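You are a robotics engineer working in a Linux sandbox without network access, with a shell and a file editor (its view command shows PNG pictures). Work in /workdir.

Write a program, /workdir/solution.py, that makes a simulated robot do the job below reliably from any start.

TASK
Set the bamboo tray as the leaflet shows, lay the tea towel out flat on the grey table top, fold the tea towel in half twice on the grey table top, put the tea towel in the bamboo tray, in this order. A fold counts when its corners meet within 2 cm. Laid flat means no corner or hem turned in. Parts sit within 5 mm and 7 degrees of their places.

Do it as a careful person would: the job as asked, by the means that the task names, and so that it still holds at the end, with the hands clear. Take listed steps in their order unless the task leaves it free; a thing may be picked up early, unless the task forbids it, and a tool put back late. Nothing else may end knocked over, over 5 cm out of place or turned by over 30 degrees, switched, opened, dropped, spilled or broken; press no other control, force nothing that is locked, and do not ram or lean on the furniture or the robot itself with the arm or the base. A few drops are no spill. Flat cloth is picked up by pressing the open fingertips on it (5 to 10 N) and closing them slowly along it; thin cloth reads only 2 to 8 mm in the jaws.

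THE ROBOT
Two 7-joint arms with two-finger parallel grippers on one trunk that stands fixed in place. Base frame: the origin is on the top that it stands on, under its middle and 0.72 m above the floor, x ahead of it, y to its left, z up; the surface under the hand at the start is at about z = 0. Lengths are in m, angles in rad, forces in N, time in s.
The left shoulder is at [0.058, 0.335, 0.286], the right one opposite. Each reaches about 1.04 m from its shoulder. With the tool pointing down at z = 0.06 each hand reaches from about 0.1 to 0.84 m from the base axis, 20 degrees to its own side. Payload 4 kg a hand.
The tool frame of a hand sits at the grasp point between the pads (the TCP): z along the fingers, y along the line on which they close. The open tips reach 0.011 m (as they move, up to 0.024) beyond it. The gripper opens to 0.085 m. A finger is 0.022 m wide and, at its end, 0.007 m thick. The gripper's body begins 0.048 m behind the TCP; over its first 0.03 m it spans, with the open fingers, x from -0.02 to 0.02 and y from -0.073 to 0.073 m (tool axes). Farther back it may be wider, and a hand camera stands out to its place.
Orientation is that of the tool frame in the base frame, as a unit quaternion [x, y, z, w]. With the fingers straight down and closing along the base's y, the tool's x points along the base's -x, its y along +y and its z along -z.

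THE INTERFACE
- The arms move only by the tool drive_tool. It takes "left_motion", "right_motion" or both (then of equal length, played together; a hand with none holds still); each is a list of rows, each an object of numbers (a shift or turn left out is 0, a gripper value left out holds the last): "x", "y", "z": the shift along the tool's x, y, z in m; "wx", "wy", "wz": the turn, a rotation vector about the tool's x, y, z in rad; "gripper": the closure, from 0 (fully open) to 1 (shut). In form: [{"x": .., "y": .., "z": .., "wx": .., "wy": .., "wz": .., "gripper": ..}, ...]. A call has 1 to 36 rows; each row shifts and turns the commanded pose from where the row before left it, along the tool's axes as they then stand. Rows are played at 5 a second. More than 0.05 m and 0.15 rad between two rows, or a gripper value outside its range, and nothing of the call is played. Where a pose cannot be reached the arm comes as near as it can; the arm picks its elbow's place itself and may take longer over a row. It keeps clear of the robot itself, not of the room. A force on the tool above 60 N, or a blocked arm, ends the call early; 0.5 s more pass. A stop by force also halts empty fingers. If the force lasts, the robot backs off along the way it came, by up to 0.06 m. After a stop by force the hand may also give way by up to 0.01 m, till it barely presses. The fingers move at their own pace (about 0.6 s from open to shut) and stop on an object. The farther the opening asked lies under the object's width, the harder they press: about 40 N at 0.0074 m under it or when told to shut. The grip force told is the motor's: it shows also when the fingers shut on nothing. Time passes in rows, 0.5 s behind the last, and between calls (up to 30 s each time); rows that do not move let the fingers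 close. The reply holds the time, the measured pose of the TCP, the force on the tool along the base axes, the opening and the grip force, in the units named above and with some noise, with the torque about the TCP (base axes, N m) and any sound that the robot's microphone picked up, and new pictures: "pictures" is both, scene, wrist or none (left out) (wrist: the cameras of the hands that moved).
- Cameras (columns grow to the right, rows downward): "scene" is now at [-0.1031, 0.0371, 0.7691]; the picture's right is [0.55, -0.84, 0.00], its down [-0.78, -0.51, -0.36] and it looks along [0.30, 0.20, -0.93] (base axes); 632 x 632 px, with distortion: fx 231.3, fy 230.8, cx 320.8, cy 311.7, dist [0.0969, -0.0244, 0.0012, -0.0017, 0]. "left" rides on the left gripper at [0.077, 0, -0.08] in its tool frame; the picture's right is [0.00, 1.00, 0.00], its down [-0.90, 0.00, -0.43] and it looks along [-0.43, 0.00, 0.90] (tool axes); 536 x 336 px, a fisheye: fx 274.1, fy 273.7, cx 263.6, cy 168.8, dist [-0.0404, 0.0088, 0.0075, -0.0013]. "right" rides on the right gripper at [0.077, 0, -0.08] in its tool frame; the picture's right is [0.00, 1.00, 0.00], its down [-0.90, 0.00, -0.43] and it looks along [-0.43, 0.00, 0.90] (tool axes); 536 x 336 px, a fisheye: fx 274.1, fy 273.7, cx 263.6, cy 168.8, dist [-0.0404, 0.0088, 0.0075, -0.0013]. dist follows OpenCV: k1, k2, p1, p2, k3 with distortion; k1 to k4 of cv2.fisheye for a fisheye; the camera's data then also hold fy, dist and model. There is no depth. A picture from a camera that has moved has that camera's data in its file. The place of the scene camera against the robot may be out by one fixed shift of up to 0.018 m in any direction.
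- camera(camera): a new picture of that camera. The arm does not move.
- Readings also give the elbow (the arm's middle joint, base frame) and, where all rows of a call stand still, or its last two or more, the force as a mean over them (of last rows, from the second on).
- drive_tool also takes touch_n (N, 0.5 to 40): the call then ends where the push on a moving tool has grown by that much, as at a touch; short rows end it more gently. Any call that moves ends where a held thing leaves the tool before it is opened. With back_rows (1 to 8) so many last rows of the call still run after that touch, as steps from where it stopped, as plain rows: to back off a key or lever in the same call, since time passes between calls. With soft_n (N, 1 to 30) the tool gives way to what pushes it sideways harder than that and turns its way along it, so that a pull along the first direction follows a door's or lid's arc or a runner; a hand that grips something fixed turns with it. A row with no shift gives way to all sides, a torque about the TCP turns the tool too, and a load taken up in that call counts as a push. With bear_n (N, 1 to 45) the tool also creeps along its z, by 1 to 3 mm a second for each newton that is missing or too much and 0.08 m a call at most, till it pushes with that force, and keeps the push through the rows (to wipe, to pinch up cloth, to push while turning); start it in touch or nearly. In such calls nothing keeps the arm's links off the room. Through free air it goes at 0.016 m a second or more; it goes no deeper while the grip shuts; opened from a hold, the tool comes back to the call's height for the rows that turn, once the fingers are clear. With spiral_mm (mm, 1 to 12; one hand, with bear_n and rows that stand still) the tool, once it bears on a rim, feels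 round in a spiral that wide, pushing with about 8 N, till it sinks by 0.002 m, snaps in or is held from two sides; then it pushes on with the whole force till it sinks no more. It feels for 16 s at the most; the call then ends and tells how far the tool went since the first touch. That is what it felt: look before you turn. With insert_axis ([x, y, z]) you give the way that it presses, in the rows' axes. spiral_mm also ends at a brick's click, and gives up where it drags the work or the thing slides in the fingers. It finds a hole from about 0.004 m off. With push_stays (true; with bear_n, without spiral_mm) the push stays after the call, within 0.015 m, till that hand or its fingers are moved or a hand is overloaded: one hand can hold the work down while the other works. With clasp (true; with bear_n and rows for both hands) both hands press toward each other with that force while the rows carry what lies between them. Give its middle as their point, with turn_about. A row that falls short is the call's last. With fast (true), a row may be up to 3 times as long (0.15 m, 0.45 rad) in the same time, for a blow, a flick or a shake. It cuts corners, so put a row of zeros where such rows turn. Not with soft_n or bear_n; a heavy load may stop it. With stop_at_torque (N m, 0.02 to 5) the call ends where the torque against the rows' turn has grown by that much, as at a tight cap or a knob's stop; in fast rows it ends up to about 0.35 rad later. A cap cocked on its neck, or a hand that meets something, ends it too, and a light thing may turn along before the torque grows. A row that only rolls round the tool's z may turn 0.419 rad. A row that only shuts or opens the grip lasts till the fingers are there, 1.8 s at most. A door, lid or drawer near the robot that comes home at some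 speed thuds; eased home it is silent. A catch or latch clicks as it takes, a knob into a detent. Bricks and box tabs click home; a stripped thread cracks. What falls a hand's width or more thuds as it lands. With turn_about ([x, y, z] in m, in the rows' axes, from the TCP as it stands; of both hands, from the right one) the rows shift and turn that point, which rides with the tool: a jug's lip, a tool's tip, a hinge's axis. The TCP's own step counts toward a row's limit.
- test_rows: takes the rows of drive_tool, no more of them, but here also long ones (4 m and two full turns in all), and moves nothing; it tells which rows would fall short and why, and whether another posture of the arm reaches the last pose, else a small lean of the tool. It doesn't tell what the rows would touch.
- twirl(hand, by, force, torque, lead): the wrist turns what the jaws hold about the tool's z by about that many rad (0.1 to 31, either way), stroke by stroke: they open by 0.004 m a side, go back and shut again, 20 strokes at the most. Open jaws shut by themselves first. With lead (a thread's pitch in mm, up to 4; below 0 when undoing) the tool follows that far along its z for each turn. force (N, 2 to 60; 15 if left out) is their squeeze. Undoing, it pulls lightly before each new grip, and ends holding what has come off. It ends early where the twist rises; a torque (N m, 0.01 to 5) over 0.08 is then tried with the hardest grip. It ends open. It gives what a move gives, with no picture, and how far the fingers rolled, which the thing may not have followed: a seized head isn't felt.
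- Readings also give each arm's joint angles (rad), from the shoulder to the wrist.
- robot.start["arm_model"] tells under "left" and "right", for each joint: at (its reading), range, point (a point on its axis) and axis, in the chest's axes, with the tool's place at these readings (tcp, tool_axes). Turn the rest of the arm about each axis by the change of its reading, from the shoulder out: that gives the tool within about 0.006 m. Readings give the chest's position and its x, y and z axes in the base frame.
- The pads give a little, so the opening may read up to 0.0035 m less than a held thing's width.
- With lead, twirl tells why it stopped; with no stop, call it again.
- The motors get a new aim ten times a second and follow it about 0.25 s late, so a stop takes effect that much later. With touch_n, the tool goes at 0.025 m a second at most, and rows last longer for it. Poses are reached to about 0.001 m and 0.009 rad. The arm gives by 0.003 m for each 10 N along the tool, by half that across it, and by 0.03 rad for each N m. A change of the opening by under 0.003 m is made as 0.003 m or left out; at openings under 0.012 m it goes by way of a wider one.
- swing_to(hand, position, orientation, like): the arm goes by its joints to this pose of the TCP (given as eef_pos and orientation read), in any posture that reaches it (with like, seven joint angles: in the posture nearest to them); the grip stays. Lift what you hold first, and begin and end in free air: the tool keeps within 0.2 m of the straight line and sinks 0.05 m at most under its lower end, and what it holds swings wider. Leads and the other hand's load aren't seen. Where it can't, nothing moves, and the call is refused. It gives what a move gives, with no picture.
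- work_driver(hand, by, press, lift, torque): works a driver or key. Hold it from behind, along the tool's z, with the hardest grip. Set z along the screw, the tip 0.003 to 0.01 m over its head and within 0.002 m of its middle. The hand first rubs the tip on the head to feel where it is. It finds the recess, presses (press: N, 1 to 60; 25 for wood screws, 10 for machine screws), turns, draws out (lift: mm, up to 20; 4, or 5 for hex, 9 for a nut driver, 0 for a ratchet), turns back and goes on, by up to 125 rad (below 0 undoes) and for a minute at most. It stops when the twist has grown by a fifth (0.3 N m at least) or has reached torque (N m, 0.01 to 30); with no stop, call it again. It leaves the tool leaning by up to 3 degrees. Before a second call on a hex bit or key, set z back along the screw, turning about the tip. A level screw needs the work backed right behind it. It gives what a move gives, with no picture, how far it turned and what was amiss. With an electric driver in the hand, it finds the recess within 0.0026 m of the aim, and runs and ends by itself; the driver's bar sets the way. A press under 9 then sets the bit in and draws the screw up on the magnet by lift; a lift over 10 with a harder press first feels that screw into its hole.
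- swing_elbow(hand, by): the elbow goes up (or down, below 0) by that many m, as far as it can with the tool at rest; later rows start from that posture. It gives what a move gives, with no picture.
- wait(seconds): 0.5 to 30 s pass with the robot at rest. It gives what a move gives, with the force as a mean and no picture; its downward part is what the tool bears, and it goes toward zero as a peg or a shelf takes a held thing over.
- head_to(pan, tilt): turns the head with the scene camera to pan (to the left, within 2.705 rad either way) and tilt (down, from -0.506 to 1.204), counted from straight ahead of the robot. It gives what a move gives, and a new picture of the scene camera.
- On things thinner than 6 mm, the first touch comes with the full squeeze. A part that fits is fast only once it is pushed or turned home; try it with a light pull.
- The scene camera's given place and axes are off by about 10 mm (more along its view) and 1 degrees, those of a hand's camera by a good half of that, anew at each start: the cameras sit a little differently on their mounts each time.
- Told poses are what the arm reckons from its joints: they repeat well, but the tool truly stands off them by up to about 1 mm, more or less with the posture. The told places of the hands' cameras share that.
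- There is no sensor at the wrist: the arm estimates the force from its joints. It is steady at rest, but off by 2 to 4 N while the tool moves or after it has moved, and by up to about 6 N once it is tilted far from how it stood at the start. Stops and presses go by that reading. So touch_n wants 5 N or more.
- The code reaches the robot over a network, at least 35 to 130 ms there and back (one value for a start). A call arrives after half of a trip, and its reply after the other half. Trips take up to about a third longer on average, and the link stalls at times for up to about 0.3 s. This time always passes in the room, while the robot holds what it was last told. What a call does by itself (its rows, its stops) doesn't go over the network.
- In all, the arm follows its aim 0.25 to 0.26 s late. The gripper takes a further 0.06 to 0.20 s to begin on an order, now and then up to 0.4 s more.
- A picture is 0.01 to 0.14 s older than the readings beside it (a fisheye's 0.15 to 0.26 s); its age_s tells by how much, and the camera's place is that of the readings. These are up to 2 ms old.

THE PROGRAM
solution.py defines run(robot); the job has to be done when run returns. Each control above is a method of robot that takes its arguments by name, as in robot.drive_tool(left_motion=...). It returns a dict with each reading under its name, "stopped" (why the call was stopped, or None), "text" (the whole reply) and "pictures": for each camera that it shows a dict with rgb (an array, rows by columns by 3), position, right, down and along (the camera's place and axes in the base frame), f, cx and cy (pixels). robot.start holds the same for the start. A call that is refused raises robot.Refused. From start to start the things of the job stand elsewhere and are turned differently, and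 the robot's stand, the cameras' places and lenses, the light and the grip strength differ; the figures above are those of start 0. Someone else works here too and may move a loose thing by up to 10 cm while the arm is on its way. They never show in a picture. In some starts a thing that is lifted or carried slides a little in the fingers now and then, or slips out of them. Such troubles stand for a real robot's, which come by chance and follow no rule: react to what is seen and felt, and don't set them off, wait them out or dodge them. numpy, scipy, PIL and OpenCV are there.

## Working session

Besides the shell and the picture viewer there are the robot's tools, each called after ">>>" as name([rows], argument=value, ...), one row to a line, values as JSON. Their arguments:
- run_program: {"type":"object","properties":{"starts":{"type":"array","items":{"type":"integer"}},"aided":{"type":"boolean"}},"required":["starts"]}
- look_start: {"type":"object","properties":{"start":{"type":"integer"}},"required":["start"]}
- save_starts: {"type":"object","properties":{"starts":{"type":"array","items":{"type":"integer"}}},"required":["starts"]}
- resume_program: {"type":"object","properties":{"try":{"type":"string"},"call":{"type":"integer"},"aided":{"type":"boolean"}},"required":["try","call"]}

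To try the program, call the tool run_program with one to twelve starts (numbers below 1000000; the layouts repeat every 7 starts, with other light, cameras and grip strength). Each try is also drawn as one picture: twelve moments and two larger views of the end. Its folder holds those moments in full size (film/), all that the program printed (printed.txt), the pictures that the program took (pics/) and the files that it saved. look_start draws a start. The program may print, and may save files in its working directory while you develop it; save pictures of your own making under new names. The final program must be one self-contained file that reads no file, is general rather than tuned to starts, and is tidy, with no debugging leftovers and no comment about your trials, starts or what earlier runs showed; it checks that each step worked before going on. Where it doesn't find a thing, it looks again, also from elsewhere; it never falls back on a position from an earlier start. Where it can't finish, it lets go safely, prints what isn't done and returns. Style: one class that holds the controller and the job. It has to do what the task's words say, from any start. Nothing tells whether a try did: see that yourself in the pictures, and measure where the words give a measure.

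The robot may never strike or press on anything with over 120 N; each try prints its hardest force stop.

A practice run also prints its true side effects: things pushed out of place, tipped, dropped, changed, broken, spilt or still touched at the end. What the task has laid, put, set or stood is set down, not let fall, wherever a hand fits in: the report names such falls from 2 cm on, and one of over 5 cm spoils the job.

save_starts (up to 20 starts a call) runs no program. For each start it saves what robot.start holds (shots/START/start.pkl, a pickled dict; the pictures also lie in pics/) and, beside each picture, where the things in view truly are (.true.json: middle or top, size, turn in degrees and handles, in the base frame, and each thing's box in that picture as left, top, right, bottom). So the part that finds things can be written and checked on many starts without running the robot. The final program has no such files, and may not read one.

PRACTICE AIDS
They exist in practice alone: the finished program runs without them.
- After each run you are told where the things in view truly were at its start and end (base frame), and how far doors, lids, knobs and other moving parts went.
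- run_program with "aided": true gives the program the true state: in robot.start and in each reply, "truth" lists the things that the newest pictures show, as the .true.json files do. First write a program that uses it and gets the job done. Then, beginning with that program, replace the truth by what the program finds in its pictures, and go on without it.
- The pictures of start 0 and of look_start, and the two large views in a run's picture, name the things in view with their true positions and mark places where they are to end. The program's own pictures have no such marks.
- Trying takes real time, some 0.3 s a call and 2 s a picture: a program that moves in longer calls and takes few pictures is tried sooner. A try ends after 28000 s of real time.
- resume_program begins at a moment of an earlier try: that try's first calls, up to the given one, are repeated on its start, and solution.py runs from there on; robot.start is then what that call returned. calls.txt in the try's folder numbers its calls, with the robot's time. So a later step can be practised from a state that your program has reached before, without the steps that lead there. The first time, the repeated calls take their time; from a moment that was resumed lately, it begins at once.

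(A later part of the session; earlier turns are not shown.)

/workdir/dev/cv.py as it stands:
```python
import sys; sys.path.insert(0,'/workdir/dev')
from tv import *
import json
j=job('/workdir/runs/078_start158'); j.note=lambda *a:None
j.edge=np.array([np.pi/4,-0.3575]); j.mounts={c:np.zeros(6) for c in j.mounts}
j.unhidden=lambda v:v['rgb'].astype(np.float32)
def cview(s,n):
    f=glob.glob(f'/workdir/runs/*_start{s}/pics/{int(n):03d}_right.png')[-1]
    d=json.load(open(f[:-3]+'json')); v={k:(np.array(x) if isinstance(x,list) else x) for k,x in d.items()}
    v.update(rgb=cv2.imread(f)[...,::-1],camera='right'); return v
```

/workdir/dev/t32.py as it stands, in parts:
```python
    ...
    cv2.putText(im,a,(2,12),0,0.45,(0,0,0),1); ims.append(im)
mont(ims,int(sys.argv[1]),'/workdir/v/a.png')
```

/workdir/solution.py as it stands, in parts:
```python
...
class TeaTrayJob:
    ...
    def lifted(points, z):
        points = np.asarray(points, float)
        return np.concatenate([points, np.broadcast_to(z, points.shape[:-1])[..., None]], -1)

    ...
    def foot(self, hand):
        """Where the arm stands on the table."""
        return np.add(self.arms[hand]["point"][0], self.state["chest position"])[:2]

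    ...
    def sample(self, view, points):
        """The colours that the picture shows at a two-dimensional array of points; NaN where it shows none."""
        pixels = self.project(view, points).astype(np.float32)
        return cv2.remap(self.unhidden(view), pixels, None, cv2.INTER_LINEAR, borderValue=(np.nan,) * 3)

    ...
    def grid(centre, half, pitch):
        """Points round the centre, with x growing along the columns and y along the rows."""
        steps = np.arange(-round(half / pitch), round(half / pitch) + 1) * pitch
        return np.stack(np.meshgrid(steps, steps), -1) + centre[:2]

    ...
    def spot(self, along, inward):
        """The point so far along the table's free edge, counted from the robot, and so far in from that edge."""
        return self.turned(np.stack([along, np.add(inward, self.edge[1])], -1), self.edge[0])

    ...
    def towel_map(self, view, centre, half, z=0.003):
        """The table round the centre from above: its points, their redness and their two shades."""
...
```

>>> run_program(starts=[182,183,184,185,186,187,188,189,190,191,192,193], aided=false)

```text
start 182: the program ran to its end; ended at 761 s after 406 calls; force stops 0; side effects: none; picture: runs/083_start182/film.png
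truly, at the start (base frame, m): brewing cup middle [0.418, 0.117, 0.037], turned 32.0 degrees; steel infuser middle [0.283, 0.031, 0.032], turned 32.0 degrees; china lid middle [0.403, 0.01, 0.021], turned 32.0 degrees; tasting bowl middle [0.327, -0.038, 0.027], turned 32.0 degrees; sample jar middle [0.472, 0.051, 0.032], turned 32.0 degrees; sand timer middle [0.348, 0.079, 0.042], turned 32.0 degrees; tea towel middle [0.588, 0.655, 0.017], its own corners [[0.648, 0.542, 0.001], [0.746, 0.611, 0.001], [0.558, 0.821, 0.001], [0.446, 0.727, 0.001]], 43% lying open; grey table top top [0.235, 0.289, 0.0], turned -135.0 degrees; bamboo tray top [0.589, 0.309, 0.006], turned 45.0 degrees; short parts board middle [0.372, 0.041, 0.003], turned 32.0 degrees; tasting leaflet middle [0.189, 0.602, 0.133], turned 45.0 degrees; bamboo tray middle [0.56, 0.338, 0.012], turned 45.0 degrees
truly, at the end (base frame, m): brewing cup middle [0.414, 0.354, 0.037], turned 61.0 degrees; steel infuser middle [0.413, 0.353, 0.052], turned 91.0 degrees; china lid middle [0.414, 0.354, 0.086], turned 61.0 degrees; tasting bowl middle [0.47, 0.41, 0.027], turned 64.0 degrees; sample jar middle [0.517, 0.459, 0.032], turned 60.0 degrees; sand timer middle [0.554, 0.495, 0.042], turned 56.0 degrees; tea towel middle [0.58, 0.312, 0.011], its own corners [[0.565, 0.21, 0.013], [0.554, 0.211, 0.021], [0.557, 0.204, 0.008], [0.549, 0.207, 0.008]], 28% lying open; grey table top top [0.235, 0.289, 0.0], turned -135.0 degrees; bamboo tray top [0.589, 0.309, 0.006], turned 45.0 degrees; bamboo tray middle [0.56, 0.338, 0.012], turned 45.0 degrees; tasting leaflet middle [0.189, 0.602, 0.133], turned 45.0 degrees

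start 183: the program ran to its end; ended at 721 s after 368 calls; force stops 0; side effects: none; picture: runs/083_start183/film.png
truly, at the start (base frame, m): brewing cup middle [0.396, 0.122, 0.037], turned 40.0 degrees; steel infuser middle [0.274, 0.019, 0.032], turned 40.0 degrees; china lid middle [0.396, 0.014, 0.021], turned 40.0 degrees; tasting bowl middle [0.327, -0.044, 0.027], turned 40.0 degrees; sample jar middle [0.459, 0.064, 0.032], turned 40.0 degrees; sand timer middle [0.332, 0.074, 0.042], turned 40.0 degrees; tea towel middle [0.588, 0.655, 0.017], its own corners [[0.648, 0.542, 0.001], [0.746, 0.611, 0.001], [0.558, 0.821, 0.001], [0.446, 0.727, 0.001]], 43% lying open; grey table top top [0.235, 0.289, 0.0], turned -135.0 degrees; bamboo tray top [0.589, 0.309, 0.006], turned 45.0 degrees; short parts board middle [0.361, 0.04, 0.003], turned 40.0 degrees; tasting leaflet middle [0.227, 0.585, 0.133], turned 46.0 degrees; bamboo tray middle [0.56, 0.338, 0.012], turned 45.0 degrees
truly, at the end (base frame, m): brewing cup middle [0.412, 0.353, 0.037], turned 69.0 degrees; steel infuser middle [0.412, 0.353, 0.052], turned 90.0 degrees; china lid middle [0.413, 0.353, 0.086], turned 69.0 degrees; tasting bowl middle [0.469, 0.409, 0.027], turned 70.0 degrees; sample jar middle [0.517, 0.459, 0.032], turned 70.0 degrees; sand timer middle [0.555, 0.495, 0.042], turned 69.0 degrees; tea towel middle [0.582, 0.307, 0.011], its own corners [[0.563, 0.203, 0.02], [0.557, 0.202, 0.011], [0.558, 0.201, 0.01], [0.56, 0.205, 0.007]], 27% lying open; grey table top top [0.235, 0.289, 0.0], turned -135.0 degrees; bamboo tray top [0.589, 0.309, 0.006], turned 45.0 degrees; bamboo tray middle [0.56, 0.338, 0.012], turned 45.0 degrees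; tasting leaflet middle [0.227, 0.585, 0.133], turned 46.0 degrees

start 184: the program ran to its end; ended at 676 s after 367 calls; force stops 0; side effects: none; picture: runs/083_start184/film.png
truly, at the start (base frame, m): brewing cup middle [0.408, 0.128, 0.037], turned 36.0 degrees; steel infuser middle [0.279, 0.033, 0.032], turned 36.0 degrees; china lid middle [0.4, 0.02, 0.021], turned 36.0 degrees; tasting bowl middle [0.328, -0.033, 0.027], turned 36.0 degrees; sample jar middle [0.467, 0.065, 0.032], turned 36.0 degrees; sand timer middle [0.341, 0.084, 0.042], turned 36.0 degrees; tea towel middle [0.589, 0.655, 0.017], its own corners [[0.648, 0.542, 0.001], [0.747, 0.611, 0.001], [0.558, 0.821, 0.001], [0.446, 0.727, 0.001]], 43% lying open; grey table top top [0.235, 0.288, 0.0], turned -135.0 degrees; bamboo tray top [0.589, 0.309, 0.006], turned 45.0 degrees; short parts board middle [0.367, 0.048, 0.003], turned 36.0 degrees; tasting leaflet middle [0.219, 0.565, 0.133], turned 40.0 degrees; bamboo tray middle [0.56, 0.338, 0.012], turned 45.0 degrees
truly, at the end (base frame, m): brewing cup middle [0.413, 0.353, 0.037], turned 64.0 degrees; steel infuser middle [0.413, 0.353, 0.052], turned 95.0 degrees; china lid middle [0.414, 0.353, 0.086], turned 65.0 degrees; tasting bowl middle [0.469, 0.409, 0.027], turned 65.0 degrees; sample jar middle [0.518, 0.457, 0.032], turned 65.0 degrees; sand timer middle [0.554, 0.494, 0.042], turned 65.0 degrees; tea towel middle [0.576, 0.31, 0.011], its own corners [[0.556, 0.206, 0.012], [0.549, 0.206, 0.01], [0.552, 0.205, 0.008], [0.546, 0.209, 0.007]], 28% lying open; grey table top top [0.235, 0.288, 0.0], turned -135.0 degrees; bamboo tray top [0.589, 0.309, 0.006], turned 45.0 degrees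; bamboo tray middle [0.56, 0.338, 0.012], turned 45.0 degrees; tasting leaflet middle [0.219, 0.565, 0.133], turned 40.0 degrees

start 185: the program ran to its end; ended at 737 s after 389 calls; force stops 0; side effects: none; picture: runs/083_start185/film.png
truly, at the start (base frame, m): brewing cup middle [0.368, 0.116, 0.037], turned 48.0 degrees; steel infuser middle [0.261, -0.003, 0.032], turned 48.0 degrees; china lid middle [0.382, 0.009, 0.021], turned 48.0 degrees; tasting bowl middle [0.322, -0.058, 0.027], turned 48.0 degrees; sample jar middle [0.438, 0.066, 0.032], turned 48.0 degrees; sand timer middle [0.311, 0.06, 0.042], turned 48.0 degrees; tea towel middle [0.589, 0.655, 0.017], its own corners [[0.648, 0.542, 0.001], [0.747, 0.611, 0.001], [0.558, 0.821, 0.001], [0.446, 0.727, 0.001]], 43% lying open; grey table top top [0.235, 0.288, 0.0], turned -135.0 degrees; bamboo tray top [0.589, 0.309, 0.006], turned 45.0 degrees; short parts board middle [0.344, 0.03, 0.003], turned 48.0 degrees; tasting leaflet middle [0.204, 0.595, 0.133], turned 58.0 degrees; bamboo tray middle [0.56, 0.338, 0.012], turned 45.0 degrees
truly, at the end (base frame, m): brewing cup middle [0.414, 0.353, 0.037], turned 77.0 degrees; steel infuser middle [0.413, 0.352, 0.052], turned 87.0 degrees; china lid middle [0.414, 0.352, 0.086], turned 77.0 degrees; tasting bowl middle [0.467, 0.41, 0.027], turned 72.0 degrees; sample jar middle [0.517, 0.458, 0.032], turned 76.0 degrees; sand timer middle [0.554, 0.495, 0.042], turned 77.0 degrees; tea towel middle [0.582, 0.309, 0.012], its own corners [[0.561, 0.205, 0.017], [0.555, 0.205, 0.009], [0.56, 0.205, 0.008], [0.557, 0.207, 0.007]], 26% lying open; grey table top top [0.235, 0.288, 0.0], turned -135.0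 degrees; bamboo tray top [0.589, 0.309, 0.006], turned 45.0 degrees; bamboo tray middle [0.56, 0.338, 0.012], turned 45.0 degrees; tasting leaflet middle [0.204, 0.595, 0.133], turned 58.0 degrees

start 186: the program ran to its end; ended at 717 s after 385 calls; force stops 0; side effects: none; picture: runs/083_start186/film.png
truly, at the start (base frame, m): brewing cup middle [0.408, 0.124, 0.037], turned 40.0 degrees; steel infuser middle [0.286, 0.02, 0.032], turned 40.0 degrees; china lid middle [0.408, 0.016, 0.021], turned 40.0 degrees; tasting bowl middle [0.339, -0.042, 0.027], turned 40.0 degrees; sample jar middle [0.471, 0.065, 0.032], turned 40.0 degrees; sand timer middle [0.344, 0.076, 0.042], turned 40.0 degrees; tea towel middle [0.588, 0.655, 0.017], its own corners [[0.648, 0.542, 0.001], [0.746, 0.611, 0.001], [0.558, 0.821, 0.001], [0.446, 0.727, 0.001]], 43% lying open; grey table top top [0.235, 0.289, 0.0], turned -135.0 degrees; bamboo tray top [0.589, 0.309, 0.006], turned 45.0 degrees; short parts board middle [0.373, 0.041, 0.003], turned 40.0 degrees; tasting leaflet middle [0.189, 0.62, 0.133], turned 41.0 degrees; bamboo tray middle [0.56, 0.338, 0.012], turned 45.0 degrees
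truly, at the end (base frame, m): brewing cup middle [0.414, 0.353, 0.037], turned 69.0 degrees; steel infuser middle [0.414, 0.352, 0.052], turned 89.0 degrees; china lid middle [0.415, 0.351, 0.086], turned 70.0 degrees; tasting bowl middle [0.47, 0.409, 0.027], turned 69.0 degrees; sample jar middle [0.518, 0.458, 0.032], turned 69.0 degrees; sand timer middle [0.555, 0.494, 0.042], turned 69.0 degrees; tea towel middle [0.578, 0.309, 0.011], its own corners [[0.555, 0.204, 0.017], [0.548, 0.202, 0.009], [0.553, 0.204, 0.009], [0.549, 0.213, 0.007]], 27% lying open; grey table top top [0.235, 0.289, 0.0], turned -135.0 degrees; bamboo tray top [0.589, 0.309, 0.006], turned 45.0 degrees; bamboo tray middle [0.56, 0.338, 0.012], turned 45.0 degrees; tasting leaflet middle [0.189, 0.62, 0.133], turned 41.0 degrees

start 187: the program ran to its end; ended at 741 s after 387 calls; force stops 0; side effects: none; picture: runs/083_start187/film.png
truly, at the start (base frame, m): brewing cup middle [0.388, 0.118, 0.037], turned 35.0 degrees; steel infuser middle [0.258, 0.025, 0.032], turned 35.0 degrees; china lid middle [0.379, 0.01, 0.021], turned 35.0 degrees; tasting bowl middle [0.306, -0.042, 0.027], turned 35.0 degrees; sample jar middle [0.446, 0.054, 0.032], turned 35.0 degrees; sand timer middle [0.32, 0.075, 0.042], turned 35.0 degrees; tea towel middle [0.589, 0.655, 0.017], its own corners [[0.648, 0.542, 0.001], [0.747, 0.611, 0.001], [0.558, 0.821, 0.001], [0.446, 0.727, 0.001]], 43% lying open; grey table top top [0.235, 0.288, 0.0], turned -135.0 degrees; bamboo tray top [0.589, 0.309, 0.006], turned 45.0 degrees; short parts board middle [0.346, 0.039, 0.003], turned 35.0 degrees; tasting leaflet middle [0.224, 0.575, 0.133], turned 53.0 degrees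; bamboo tray middle [0.56, 0.338, 0.012], turned 45.0 degrees
truly, at the end (base frame, m): brewing cup middle [0.414, 0.354, 0.037], turned 64.0 degrees; steel infuser middle [0.413, 0.353, 0.052], turned 95.0 degrees; china lid middle [0.414, 0.353, 0.086], turned 64.0 degrees; tasting bowl middle [0.469, 0.41, 0.027], turned 65.0 degrees; sample jar middle [0.518, 0.458, 0.032], turned 64.0 degrees; sand timer middle [0.555, 0.495, 0.042], turned 64.0 degrees; tea towel middle [0.578, 0.313, 0.012], its own corners [[0.563, 0.209, 0.017], [0.549, 0.207, 0.009], [0.554, 0.206, 0.007], [0.542, 0.215, 0.007]], 28% lying open; grey table top top [0.235, 0.288, 0.0], turned -135.0 degrees; bamboo tray top [0.589, 0.309, 0.006], turned 45.0 degrees; bamboo tray middle [0.56, 0.338, 0.012], turned 45.0 degrees; tasting leaflet middle [0.224, 0.575, 0.133], turned 53.0 degrees

start 188: the program ran to its end; ended at 710 s after 377 calls; force stops 0; side effects: none; picture: runs/083_start188/film.png
truly, at the start (base frame, m): brewing cup middle [0.402, 0.113, 0.037], turned 34.0 degrees; steel infuser middle [0.27, 0.023, 0.032], turned 34.0 degrees; china lid middle [0.391, 0.006, 0.021], turned 34.0 degrees; tasting bowl middle [0.316, -0.045, 0.027], turned 34.0 degrees; sample jar middle [0.458, 0.048, 0.032], turned 34.0 degrees; sand timer middle [0.333, 0.072, 0.042], turned 34.0 degrees; tea towel middle [0.589, 0.655, 0.017], its own corners [[0.648, 0.542, 0.001], [0.747, 0.611, 0.001], [0.558, 0.821, 0.001], [0.446, 0.727, 0.001]], 43% lying open; grey table top top [0.235, 0.288, 0.0], turned -135.0 degrees; bamboo tray top [0.589, 0.309, 0.006], turned 45.0 degrees; short parts board middle [0.359, 0.035, 0.003], turned 34.0 degrees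; bamboo tray middle [0.56, 0.338, 0.012], turned 45.0 degrees; tasting leaflet middle [0.207, 0.612, 0.133], turned 45.0 degrees
truly, at the end (base frame, m): brewing cup middle [0.414, 0.355, 0.037], turned 63.0 degrees; steel infuser middle [0.414, 0.354, 0.052], turned 82.0 degrees; china lid middle [0.415, 0.355, 0.086], turned 63.0 degrees; tasting bowl middle [0.47, 0.411, 0.027], turned 63.0 degrees; sample jar middle [0.518, 0.457, 0.032], turned 61.0 degrees; sand timer middle [0.556, 0.494, 0.042], turned 63.0 degrees; tea towel middle [0.579, 0.311, 0.011], its own corners [[0.559, 0.207, 0.017], [0.551, 0.206, 0.01], [0.552, 0.204, 0.009], [0.552, 0.21, 0.007]], 28% lying open; grey table top top [0.235, 0.288, 0.0], turned -135.0 degrees; bamboo tray top [0.589, 0.309, 0.006], turned 45.0 degrees; bamboo tray middle [0.561, 0.338, 0.012], turned 45.0 degrees; tasting leaflet middle [0.207, 0.612, 0.133], turned 45.0 degrees

start 189: the program ran to its end; ended at 692 s after 367 calls; force stops 0; side effects: none; picture: runs/083_start189/film.png
truly, at the start (base frame, m): brewing cup middle [0.418, 0.117, 0.037], turned 32.0 degrees; steel infuser middle [0.283, 0.031, 0.032], turned 32.0 degrees; china lid middle [0.403, 0.01, 0.021], turned 32.0 degrees; tasting bowl middle [0.327, -0.038, 0.027], turned 32.0 degrees; sample jar middle [0.472, 0.051, 0.032], turned 32.0 degrees; sand timer middle [0.348, 0.079, 0.042], turned 32.0 degrees; tea towel middle [0.588, 0.655, 0.017], its own corners [[0.648, 0.542, 0.001], [0.746, 0.611, 0.001], [0.558, 0.821, 0.001], [0.446, 0.727, 0.001]], 43% lying open; grey table top top [0.235, 0.289, 0.0], turned -135.0 degrees; bamboo tray top [0.589, 0.309, 0.006], turned 45.0 degrees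; short parts board middle [0.372, 0.041, 0.003], turned 32.0 degrees; tasting leaflet middle [0.189, 0.602, 0.133], turned 45.0 degrees; bamboo tray middle [0.56, 0.338, 0.012], turned 45.0 degrees
truly, at the end (base frame, m): brewing cup middle [0.413, 0.352, 0.037], turned 61.0 degrees; steel infuser middle [0.413, 0.353, 0.052], turned 91.0 degrees; china lid middle [0.414, 0.352, 0.086], turned 61.0 degrees; tasting bowl middle [0.469, 0.409, 0.027], turned 62.0 degrees; sample jar middle [0.518, 0.458, 0.032], turned 61.0 degrees; sand timer middle [0.555, 0.495, 0.042], turned 61.0 degrees; tea towel middle [0.581, 0.311, 0.012], its own corners [[0.559, 0.206, 0.013], [0.553, 0.206, 0.011], [0.555, 0.204, 0.009], [0.553, 0.213, 0.007]], 27% lying open; grey table top top [0.235, 0.289, 0.0], turned -135.0 degrees; bamboo tray top [0.589, 0.309, 0.006], turned 45.0 degrees; bamboo tray middle [0.56, 0.338, 0.012], turned 45.0 degrees; tasting leaflet middle [0.189, 0.602, 0.133], turned 45.0 degrees

start 190: the program ran to its end; ended at 837 s after 418 calls; force stops 0; side effects: none; picture: runs/083_start190/film.png
truly, at the start (base frame, m): brewing cup middle [0.396, 0.122, 0.037], turned 40.0 degrees; steel infuser middle [0.274, 0.019, 0.032], turned 40.0 degrees; china lid middle [0.396, 0.014, 0.021], turned 40.0 degrees; tasting bowl middle [0.327, -0.044, 0.027], turned 40.0 degrees; sample jar middle [0.459, 0.064, 0.032], turned 40.0 degrees; sand timer middle [0.332, 0.074, 0.042], turned 40.0 degrees; tea towel middle [0.588, 0.655, 0.017], its own corners [[0.648, 0.542, 0.001], [0.746, 0.611, 0.001], [0.558, 0.821, 0.001], [0.446, 0.727, 0.001]], 43% lying open; grey table top top [0.235, 0.289, 0.0], turned -135.0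 degrees; bamboo tray top [0.589, 0.309, 0.006], turned 45.0 degrees; short parts board middle [0.361, 0.04, 0.003], turned 40.0 degrees; tasting leaflet middle [0.227, 0.585, 0.133], turned 46.0 degrees; bamboo tray middle [0.56, 0.338, 0.012], turned 45.0 degrees
truly, at the end (base frame, m): brewing cup middle [0.413, 0.354, 0.037], turned 69.0 degrees; steel infuser middle [0.412, 0.354, 0.052], turned 89.0 degrees; china lid middle [0.412, 0.355, 0.086], turned 69.0 degrees; tasting bowl middle [0.468, 0.41, 0.027], turned 69.0 degrees; sample jar middle [0.518, 0.458, 0.032], turned 70.0 degrees; sand timer middle [0.555, 0.495, 0.042], turned 69.0 degrees; tea towel middle [0.583, 0.306, 0.01], its own corners [[0.563, 0.198, 0.008], [0.557, 0.205, 0.007], [0.568, 0.202, 0.015], [0.563, 0.195, 0.014]], 28% lying open; grey table top top [0.235, 0.289, 0.0], turned -135.0 degrees; bamboo tray top [0.589, 0.309, 0.006], turned 45.0 degrees; bamboo tray middle [0.56, 0.338, 0.012], turned 45.0 degrees; tasting leaflet middle [0.227, 0.585, 0.133], turned 46.0 degrees

start 191: the program ran to its end; ended at 745 s after 388 calls; force stops 0; side effects: none; picture: runs/083_start191/film.png
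truly, at the start (base frame, m): brewing cup middle [0.408, 0.128, 0.037], turned 36.0 degrees; steel infuser middle [0.279, 0.033, 0.032], turned 36.0 degrees; china lid middle [0.4, 0.02, 0.021], turned 36.0 degrees; tasting bowl middle [0.328, -0.033, 0.027], turned 36.0 degrees; sample jar middle [0.467, 0.065, 0.032], turned 36.0 degrees; sand timer middle [0.341, 0.084, 0.042], turned 36.0 degrees; tea towel middle [0.589, 0.655, 0.017], its own corners [[0.648, 0.542, 0.001], [0.747, 0.611, 0.001], [0.558, 0.821, 0.001], [0.446, 0.727, 0.001]], 43% lying open; grey table top top [0.235, 0.288, 0.0], turned -135.0 degrees; bamboo tray top [0.589, 0.309, 0.006], turned 45.0 degrees; short parts board middle [0.367, 0.048, 0.003], turned 36.0 degrees; tasting leaflet middle [0.219, 0.565, 0.133], turned 40.0 degrees; bamboo tray middle [0.56, 0.338, 0.012], turned 45.0 degrees
truly, at the end (base frame, m): brewing cup middle [0.414, 0.353, 0.037], turned 65.0 degrees; steel infuser middle [0.414, 0.353, 0.052], turned 85.0 degrees; china lid middle [0.415, 0.353, 0.086], turned 65.0 degrees; tasting bowl middle [0.471, 0.41, 0.027], turned 66.0 degrees; sample jar middle [0.518, 0.457, 0.032], turned 65.0 degrees; sand timer middle [0.556, 0.495, 0.042], turned 65.0 degrees; tea towel middle [0.572, 0.304, 0.012], its own corners [[0.55, 0.198, 0.017], [0.549, 0.195, 0.01], [0.554, 0.198, 0.009], [0.551, 0.205, 0.007]], 27% lying open; grey table top top [0.235, 0.288, 0.0], turned -135.0 degrees; bamboo tray top [0.589, 0.309, 0.006], turned 45.0 degrees; bamboo tray middle [0.56, 0.338, 0.012], turned 45.0 degrees; tasting leaflet middle [0.219, 0.565, 0.133], turned 40.0 degrees

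start 192: the program ran to its end; ended at 846 s after 442 calls; force stops 0; side effects: none; picture: runs/083_start192/film.png
truly, at the start (base frame, m): brewing cup middle [0.368, 0.116, 0.037], turned 48.0 degrees; steel infuser middle [0.261, -0.003, 0.032], turned 48.0 degrees; china lid middle [0.382, 0.009, 0.021], turned 48.0 degrees; tasting bowl middle [0.322, -0.058, 0.027], turned 48.0 degrees; sample jar middle [0.438, 0.066, 0.032], turned 48.0 degrees; sand timer middle [0.311, 0.06, 0.042], turned 48.0 degrees; tea towel middle [0.588, 0.655, 0.017], its own corners [[0.648, 0.542, 0.001], [0.746, 0.611, 0.001], [0.558, 0.821, 0.001], [0.446, 0.727, 0.001]], 43% lying open; grey table top top [0.235, 0.289, 0.0], turned -135.0 degrees; bamboo tray top [0.589, 0.309, 0.006], turned 45.0 degrees; tasting leaflet middle [0.204, 0.595, 0.133], turned 58.0 degrees; short parts board middle [0.344, 0.03, 0.003], turned 48.0 degrees; bamboo tray middle [0.56, 0.338, 0.012], turned 45.0 degrees
truly, at the end (base frame, m): brewing cup middle [0.414, 0.352, 0.037], turned 79.0 degrees; steel infuser middle [0.413, 0.351, 0.052], turned 95.0 degrees; china lid middle [0.414, 0.351, 0.086], turned 75.0 degrees; tasting bowl middle [0.469, 0.408, 0.027], turned 76.0 degrees; sample jar middle [0.517, 0.457, 0.032], turned 77.0 degrees; sand timer middle [0.554, 0.494, 0.042], turned 77.0 degrees; tea towel middle [0.582, 0.307, 0.011], its own corners [[0.57, 0.202, 0.016], [0.562, 0.203, 0.01], [0.563, 0.199, 0.009], [0.563, 0.204, 0.007]], 28% lying open; grey table top top [0.235, 0.289, 0.0], turned -135.0 degrees; bamboo tray top [0.589, 0.309, 0.006], turned 45.0 degrees; bamboo tray middle [0.56, 0.338, 0.012], turned 45.0 degrees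; tasting leaflet middle [0.204, 0.595, 0.133], turned 58.0 degrees

start 193: the program ran to its end; ended at 688 s after 381 calls; force stops 0; side effects: none; picture: runs/083_start193/film.png
truly, at the start (base frame, m): brewing cup middle [0.408, 0.124, 0.037], turned 40.0 degrees; steel infuser middle [0.286, 0.02, 0.032], turned 40.0 degrees; china lid middle [0.408, 0.016, 0.021], turned 40.0 degrees; tasting bowl middle [0.339, -0.042, 0.027], turned 40.0 degrees; sample jar middle [0.471, 0.065, 0.032], turned 40.0 degrees; sand timer middle [0.344, 0.076, 0.042], turned 40.0 degrees; tea towel middle [0.588, 0.655, 0.017], its own corners [[0.648, 0.542, 0.001], [0.746, 0.611, 0.001], [0.558, 0.821, 0.001], [0.446, 0.727, 0.001]], 43% lying open; grey table top top [0.235, 0.289, 0.0], turned -135.0 degrees; bamboo tray top [0.589, 0.309, 0.006], turned 45.0 degrees; short parts board middle [0.373, 0.041, 0.003], turned 40.0 degrees; bamboo tray middle [0.56, 0.338, 0.012], turned 45.0 degrees; tasting leaflet middle [0.189, 0.62, 0.133], turned 41.0 degrees
truly, at the end (base frame, m): brewing cup middle [0.413, 0.353, 0.037], turned 74.0 degrees; steel infuser middle [0.413, 0.353, 0.052], turned 89.0 degrees; china lid middle [0.414, 0.354, 0.086], turned 68.0 degrees; tasting bowl middle [0.469, 0.41, 0.027], turned 101.0 degrees; sample jar middle [0.517, 0.457, 0.032], turned 76.0 degrees; sand timer middle [0.554, 0.495, 0.042], turned 83.0 degrees; tea towel middle [0.578, 0.307, 0.012], its own corners [[0.558, 0.202, 0.014], [0.547, 0.201, 0.01], [0.551, 0.201, 0.009], [0.537, 0.214, 0.007]], 27% lying open; grey table top top [0.235, 0.289, 0.0], turned -135.0 degrees; bamboo tray top [0.589, 0.309, 0.006], turned 45.0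 degrees; bamboo tray middle [0.56, 0.338, 0.012], turned 45.0 degrees; tasting leaflet middle [0.189, 0.62, 0.133], turned 41.0 degrees
```

```bash
cd /workdir; cp solution.py dev/final_1752.py; rm -rf dev/src_1752; cp -r src dev/src_1752; cat runs/083_start*/printed.txt | head; for s in 182 183 184 185 186 187 188 189 190 191 192 193; do echo $s $(ls runs/083_start$s/pics | grep _right.png | awk -F_ '{printf "%s ", $1}' | tr ' ' '\n' | tail -13 | tr '\n' ' '); done
cat > dev/t36.py <<'E'
from cv import *
ims=[]
for s in sys.argv[1:]:
    ns=sorted(int(f.split('/')[-1][:3]) for f in glob.glob(f'/workdir/runs/*_start{s}/pics/*_right.png'))
    ns=ns[-9:-2]
    row=[]
    for k,n in enumerate(ns):
        v=cview(s,n); z=0.012 if k==6 else 0.004
        m=(v['position']+v['along']*(-v['position'][2]/v['along'][2]))[:2]
        t=j.towel_map(v,j.spot(0.3,0.2) if k<6 else m,0.34 if k<6 else 0.24,z); c=uv(t['points'][t['stripes']].mean(0))
        H=0.21 if k<4 else 0.12
        g=j.grid(c,H,H/190)[::-1]; im=bgr(j.sample(v,j.lifted(g[...,:1]*U+g[...,1:]*V,z)))
        if k in(2,3): im=im[:,95:-95].copy()
        cv2.putText(im,f'{s}:{n}',(2,12),0,0.45,(0,0,0),1)
        if k!=0: row.append(im)
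    ims.append(np.hstack(row))
cv2.imwrite('/workdir/v/a.png',np.vstack(ims))
E
cd dev; python3 t36.py 187 193 186 182
```

```text
182 247 271 290 310 329 346 368 378 397 412 429 433 441
183 221 230 253 273 293 306 330 340 359 374 391 395 403
184 218 227 251 270 290 303 326 335 354 369 386 390 398
185 230 254 273 293 312 329 352 361 380 395 412 416 424
186 240 248 272 291 311 324 347 357 376 391 408 412 420
187 228 252 271 291 311 324 348 357 376 391 408 412 420
188 227 250 270 290 303 326 335 345 364 379 395 400 408
189 220 229 253 272 292 305 328 337 356 371 388 393 401
190 274 294 313 326 345 362 385 394 413 428 445 449 457
191 228 252 271 291 310 327 350 359 378 393 410 414 423
192 289 312 331 351 369 386 409 418 437 452 469 473 481
193 234 243 266 286 305 318 341 350 370 385 402 406 414
```

View /workdir/v/a.png

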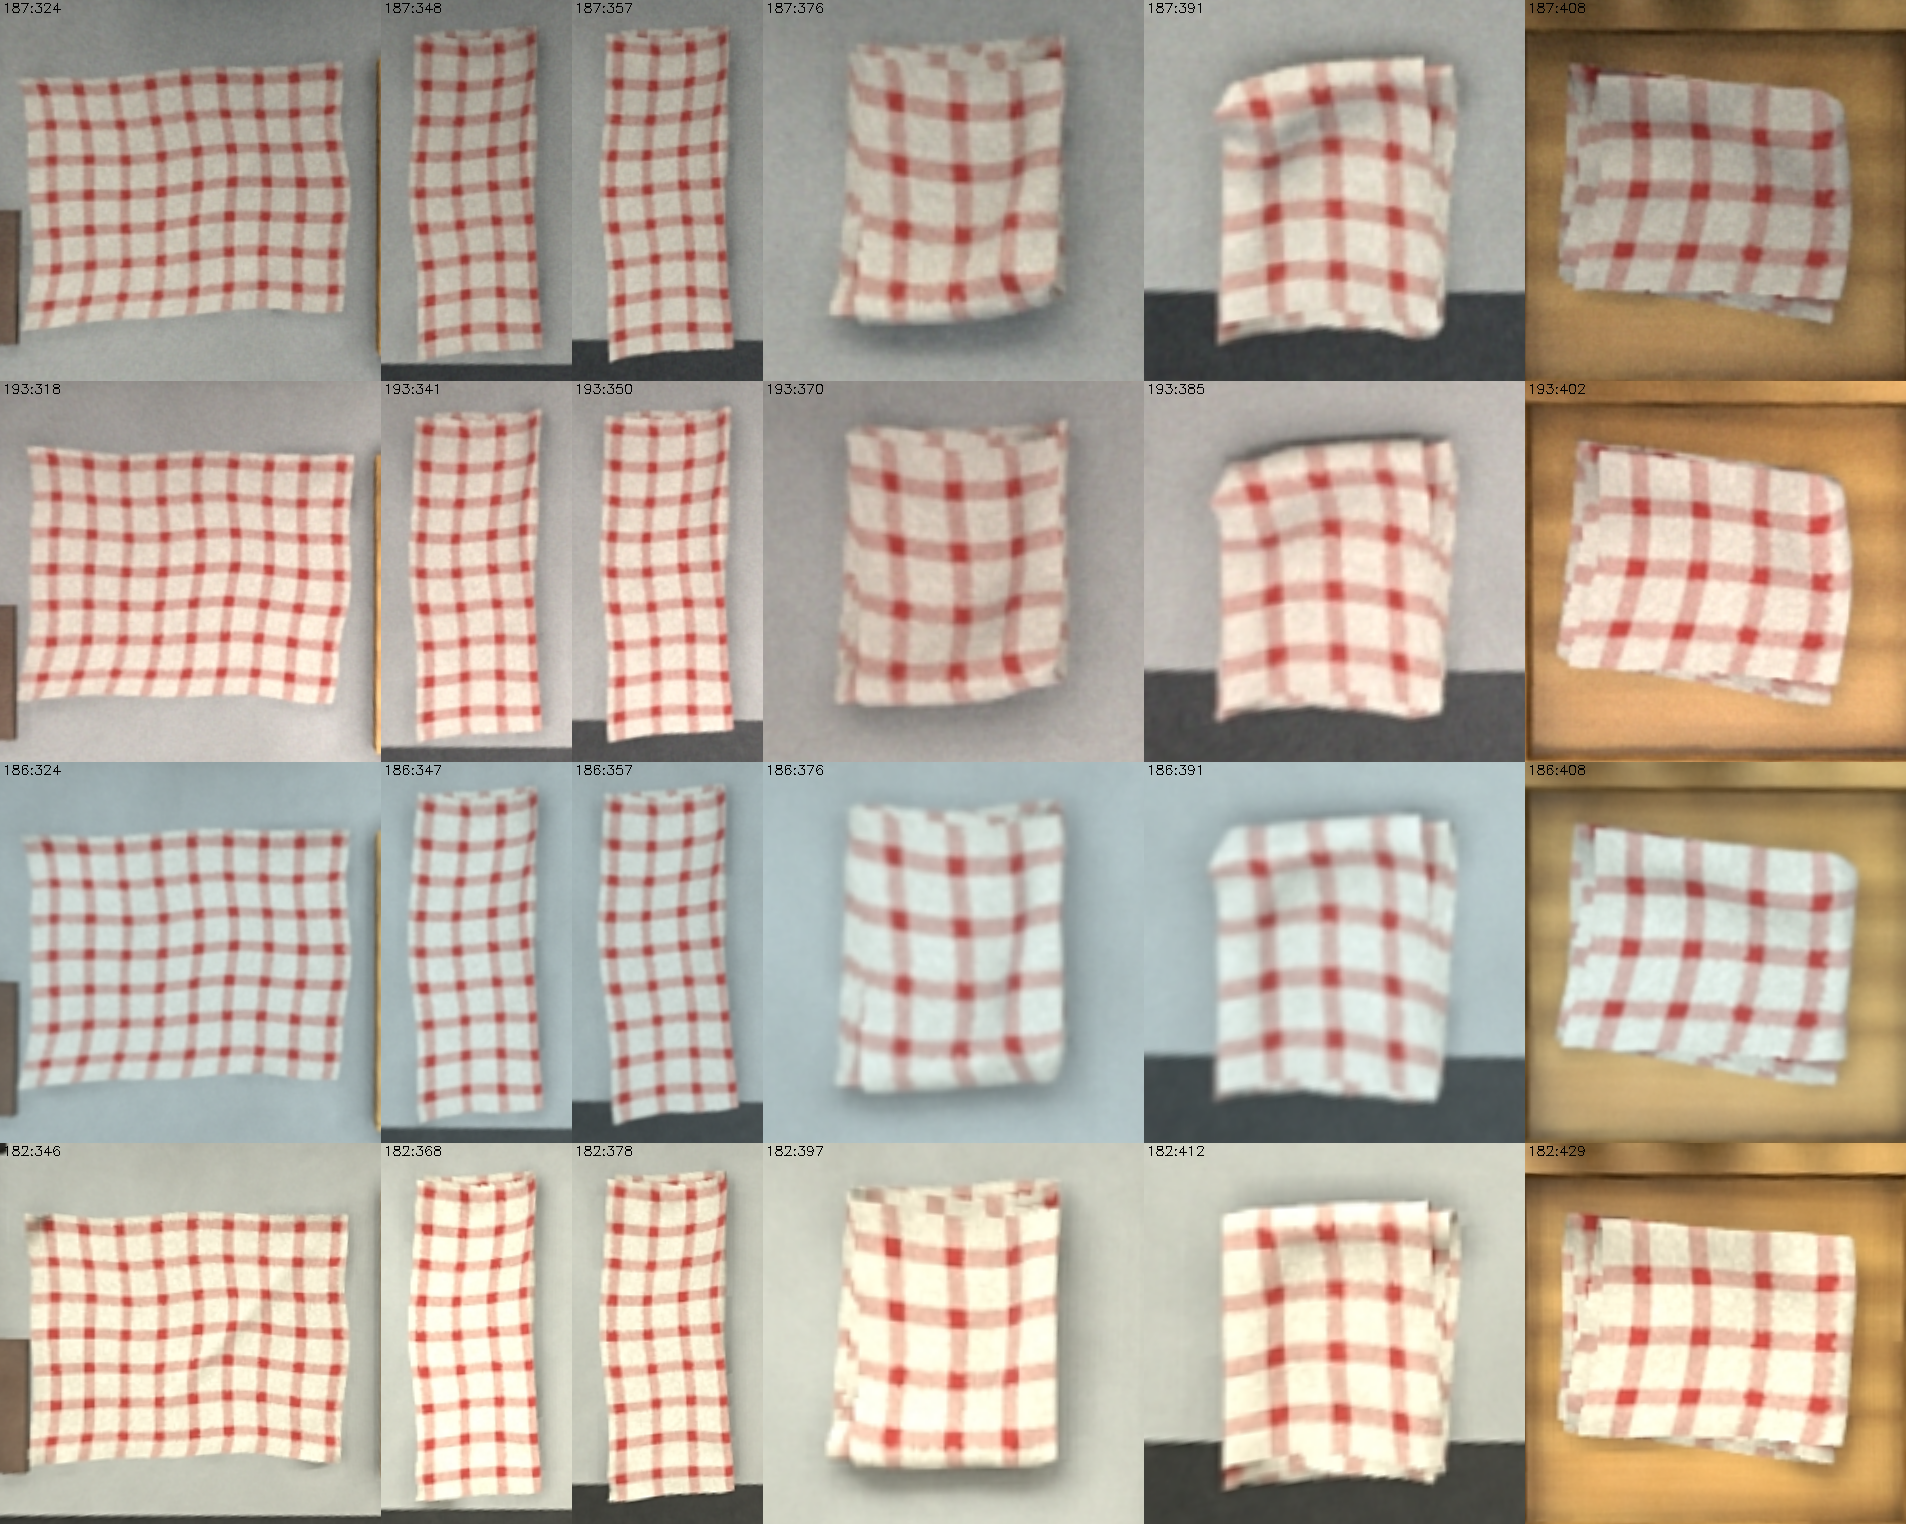

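```bash
cd /workdir; cat mkr.sh; cat dev/full.py; ls dev/*.py | tr '\n' ' '; grep -n "def calibrate" -B2 -A50 src/30_tray.py; grep -n "def fit_edge" -A25 src/25_table.py; grep -n "camera" runs/083_start193/calls.txt | tail -14 | tr '\n' ';'
```

```text
#!/bin/bash
cd /workdir; cat > dev/body.py; python3 dev/mkres.py dev/body.py > dev/exp.py && ./mk.sh dev/exp.py
def run(robot):
    r=Spy(robot); j=r.job=TeaTrayJob(r); END[0]=1250; j.do_job(); log('NOTE X done',j.state['time_s'])
dev/b1.py dev/b2.py dev/b3.py dev/b4.py dev/base.py dev/bias.py dev/body.py dev/c1.py dev/c2.py dev/c3.py dev/c4.py dev/c5.py dev/c6.py dev/cal0.py dev/corn.py dev/crop.py dev/cross.py dev/cv.py dev/e1.py dev/e10.py dev/e11.py dev/e12.py dev/e13.py dev/e14.py dev/e15.py dev/e16.py dev/e17.py dev/e18.py dev/e19.py dev/e2.py dev/e20.py dev/e21.py dev/e22.py dev/e23.py dev/e24.py dev/e25.py dev/e26.py dev/e3.py dev/e4.py dev/e5.py dev/e6.py dev/e7.py dev/e8.py dev/e9.py dev/exp.py dev/f1.py dev/fake.py dev/final.py dev/final_1712.py dev/final_1752.py dev/flat.py dev/full.py dev/geo.py dev/harness.py dev/hold.py dev/ins.py dev/ir.py dev/ir2.py dev/job.py dev/k1.py dev/lat.py dev/lay.py dev/lp.py dev/m82.py dev/mkres.py dev/mont.py dev/off.py dev/ov.py dev/pf.py dev/pt.py dev/raw.py dev/seq.py dev/sh.py dev/st.py dev/stowlab.py dev/sub.py dev/t1.py dev/t10.py dev/t11.py dev/t12.py dev/t13.py dev/t14.py dev/t15.py dev/t16.py dev/t17.py dev/t18.py dev/t19.py dev/t2.py dev/t20.py dev/t21.py dev/t22.py dev/t23.py dev/t24.py dev/t25.py dev/t26.py dev/t27.py dev/t28.py dev/t29.py dev/t3.py dev/t30.py dev/t31.py dev/t32.py dev/t33.py dev/t34.py dev/t35.py dev/t36.py dev/t37.py dev/t38.py dev/t39.py dev/t4.py dev/t40.py dev/t41.py dev/t42.py dev/t43.py dev/t44.py dev/t45.py dev/t5.py dev/t6.py dev/t7.py dev/t8.py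 dev/t9.py dev/ts.py dev/tv.py dev/tz.py 71-        return np.median(np.abs(fit.fun)) < 0.003
72-
73:    def calibrate(self, hand, sights):
74-        """Finds how the hand's camera sits on its mount, from views of the empty wells."""
75-        for _ in range(3):
76-            self.swing(hand, self.viewpoint(hand, self.lifted(self.tray[:2], 0), 0.28, self.tray[2] - 0.3))
77-            if self.spot_tray(self.look(hand)):
78-                views = [self.look_at(hand, self.lifted(self.on_tray(target), self.BLOCK), distance, self.tray[2] + yaw)
79-                         for *target, distance, yaw in sights]
80-                if self.fit_tray(views, range(4), calibrate=True):
81-                    return
82-            self.mounts[hand] = np.zeros(6)
83-            self.spot_tray(self.look("scene"))
84-        raise RuntimeError("the tray's wells could not be measured")
85-
86-    def find_tray(self, wells=()):
87-        """Finds the tray anew from above."""
88-        for distance, turn in ((0.22, -1.2), (0.32, -0.3), (0.32, 1.0), (0.32, -2.0)):
89-            view = self.look_at("left", self.lifted(self.on_tray([0, 0.02]), 0), distance, self.edge[0] + turn)
90-            if self.spot_tray(view) and self.fit_tray([view], wells):
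91-                return
92-        raise RuntimeError("the tray was not found")
30:    def fit_edge(self, views):
31-        """Measures the free edge closely; False if it doesn't show as a straight line."""
32-        along = np.arange(0.1, 0.7, 0.01)
33-        normals = np.tile(self.heading(self.edge[0] + np.pi / 2), (len(along), 1))
34-        for reach in (0.06, 0.008):
35-            points = self.lifted(self.spot(along, 0 * along), 0)
36-            edges = [self.edge_points(view, self.brightness, points, normals, reach) for view in views]
37-            found = np.vstack([places[clear, :2] for places, clear in edges])
38-            if len(found) < 20:
39-                return False
40-            fit = least_squares(lambda edge: found @ self.heading(edge[0] + np.pi / 2) - edge[1], self.edge,
41-                                loss="cauchy", f_scale=reach / 8)
42-            self.edge = fit.x
43-        return np.median(np.abs(fit.fun)) < 0.002
44-
45-    def table_colour(self, view):
46-        """The colour that the grey table top has in this picture."""
47-        along, inward = np.meshgrid(np.arange(-0.1, 0.95, 0.01), np.arange(0.01, 0.46, 0.01))
48-        colours = self.sample(view, self.lifted(self.spot(along, inward), 0)).reshape(-1, 3)
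49-        colours = colours[np.isfinite(colours).all(1)]
50-        warmth = self.warmth(colours)
51-        return np.median(colours[warmth <= np.percentile(warmth, 25) + 0.01], axis=0)
248:248 413.1 s camera;266:266 456.5 s camera;278:278 482.7 s camera;299:299 531.8 s camera;308:308 546.1 s camera;326:326 578.0 s camera;329:329 581.9 s camera;340:340 607.9 s camera;356:356 640.3 s camera;360:360 645.7 s camera;368:368 660.6 s camera;374:374 680.0 s camera;377:377 682.4 s camera;380:380 686.5 s camera;
```

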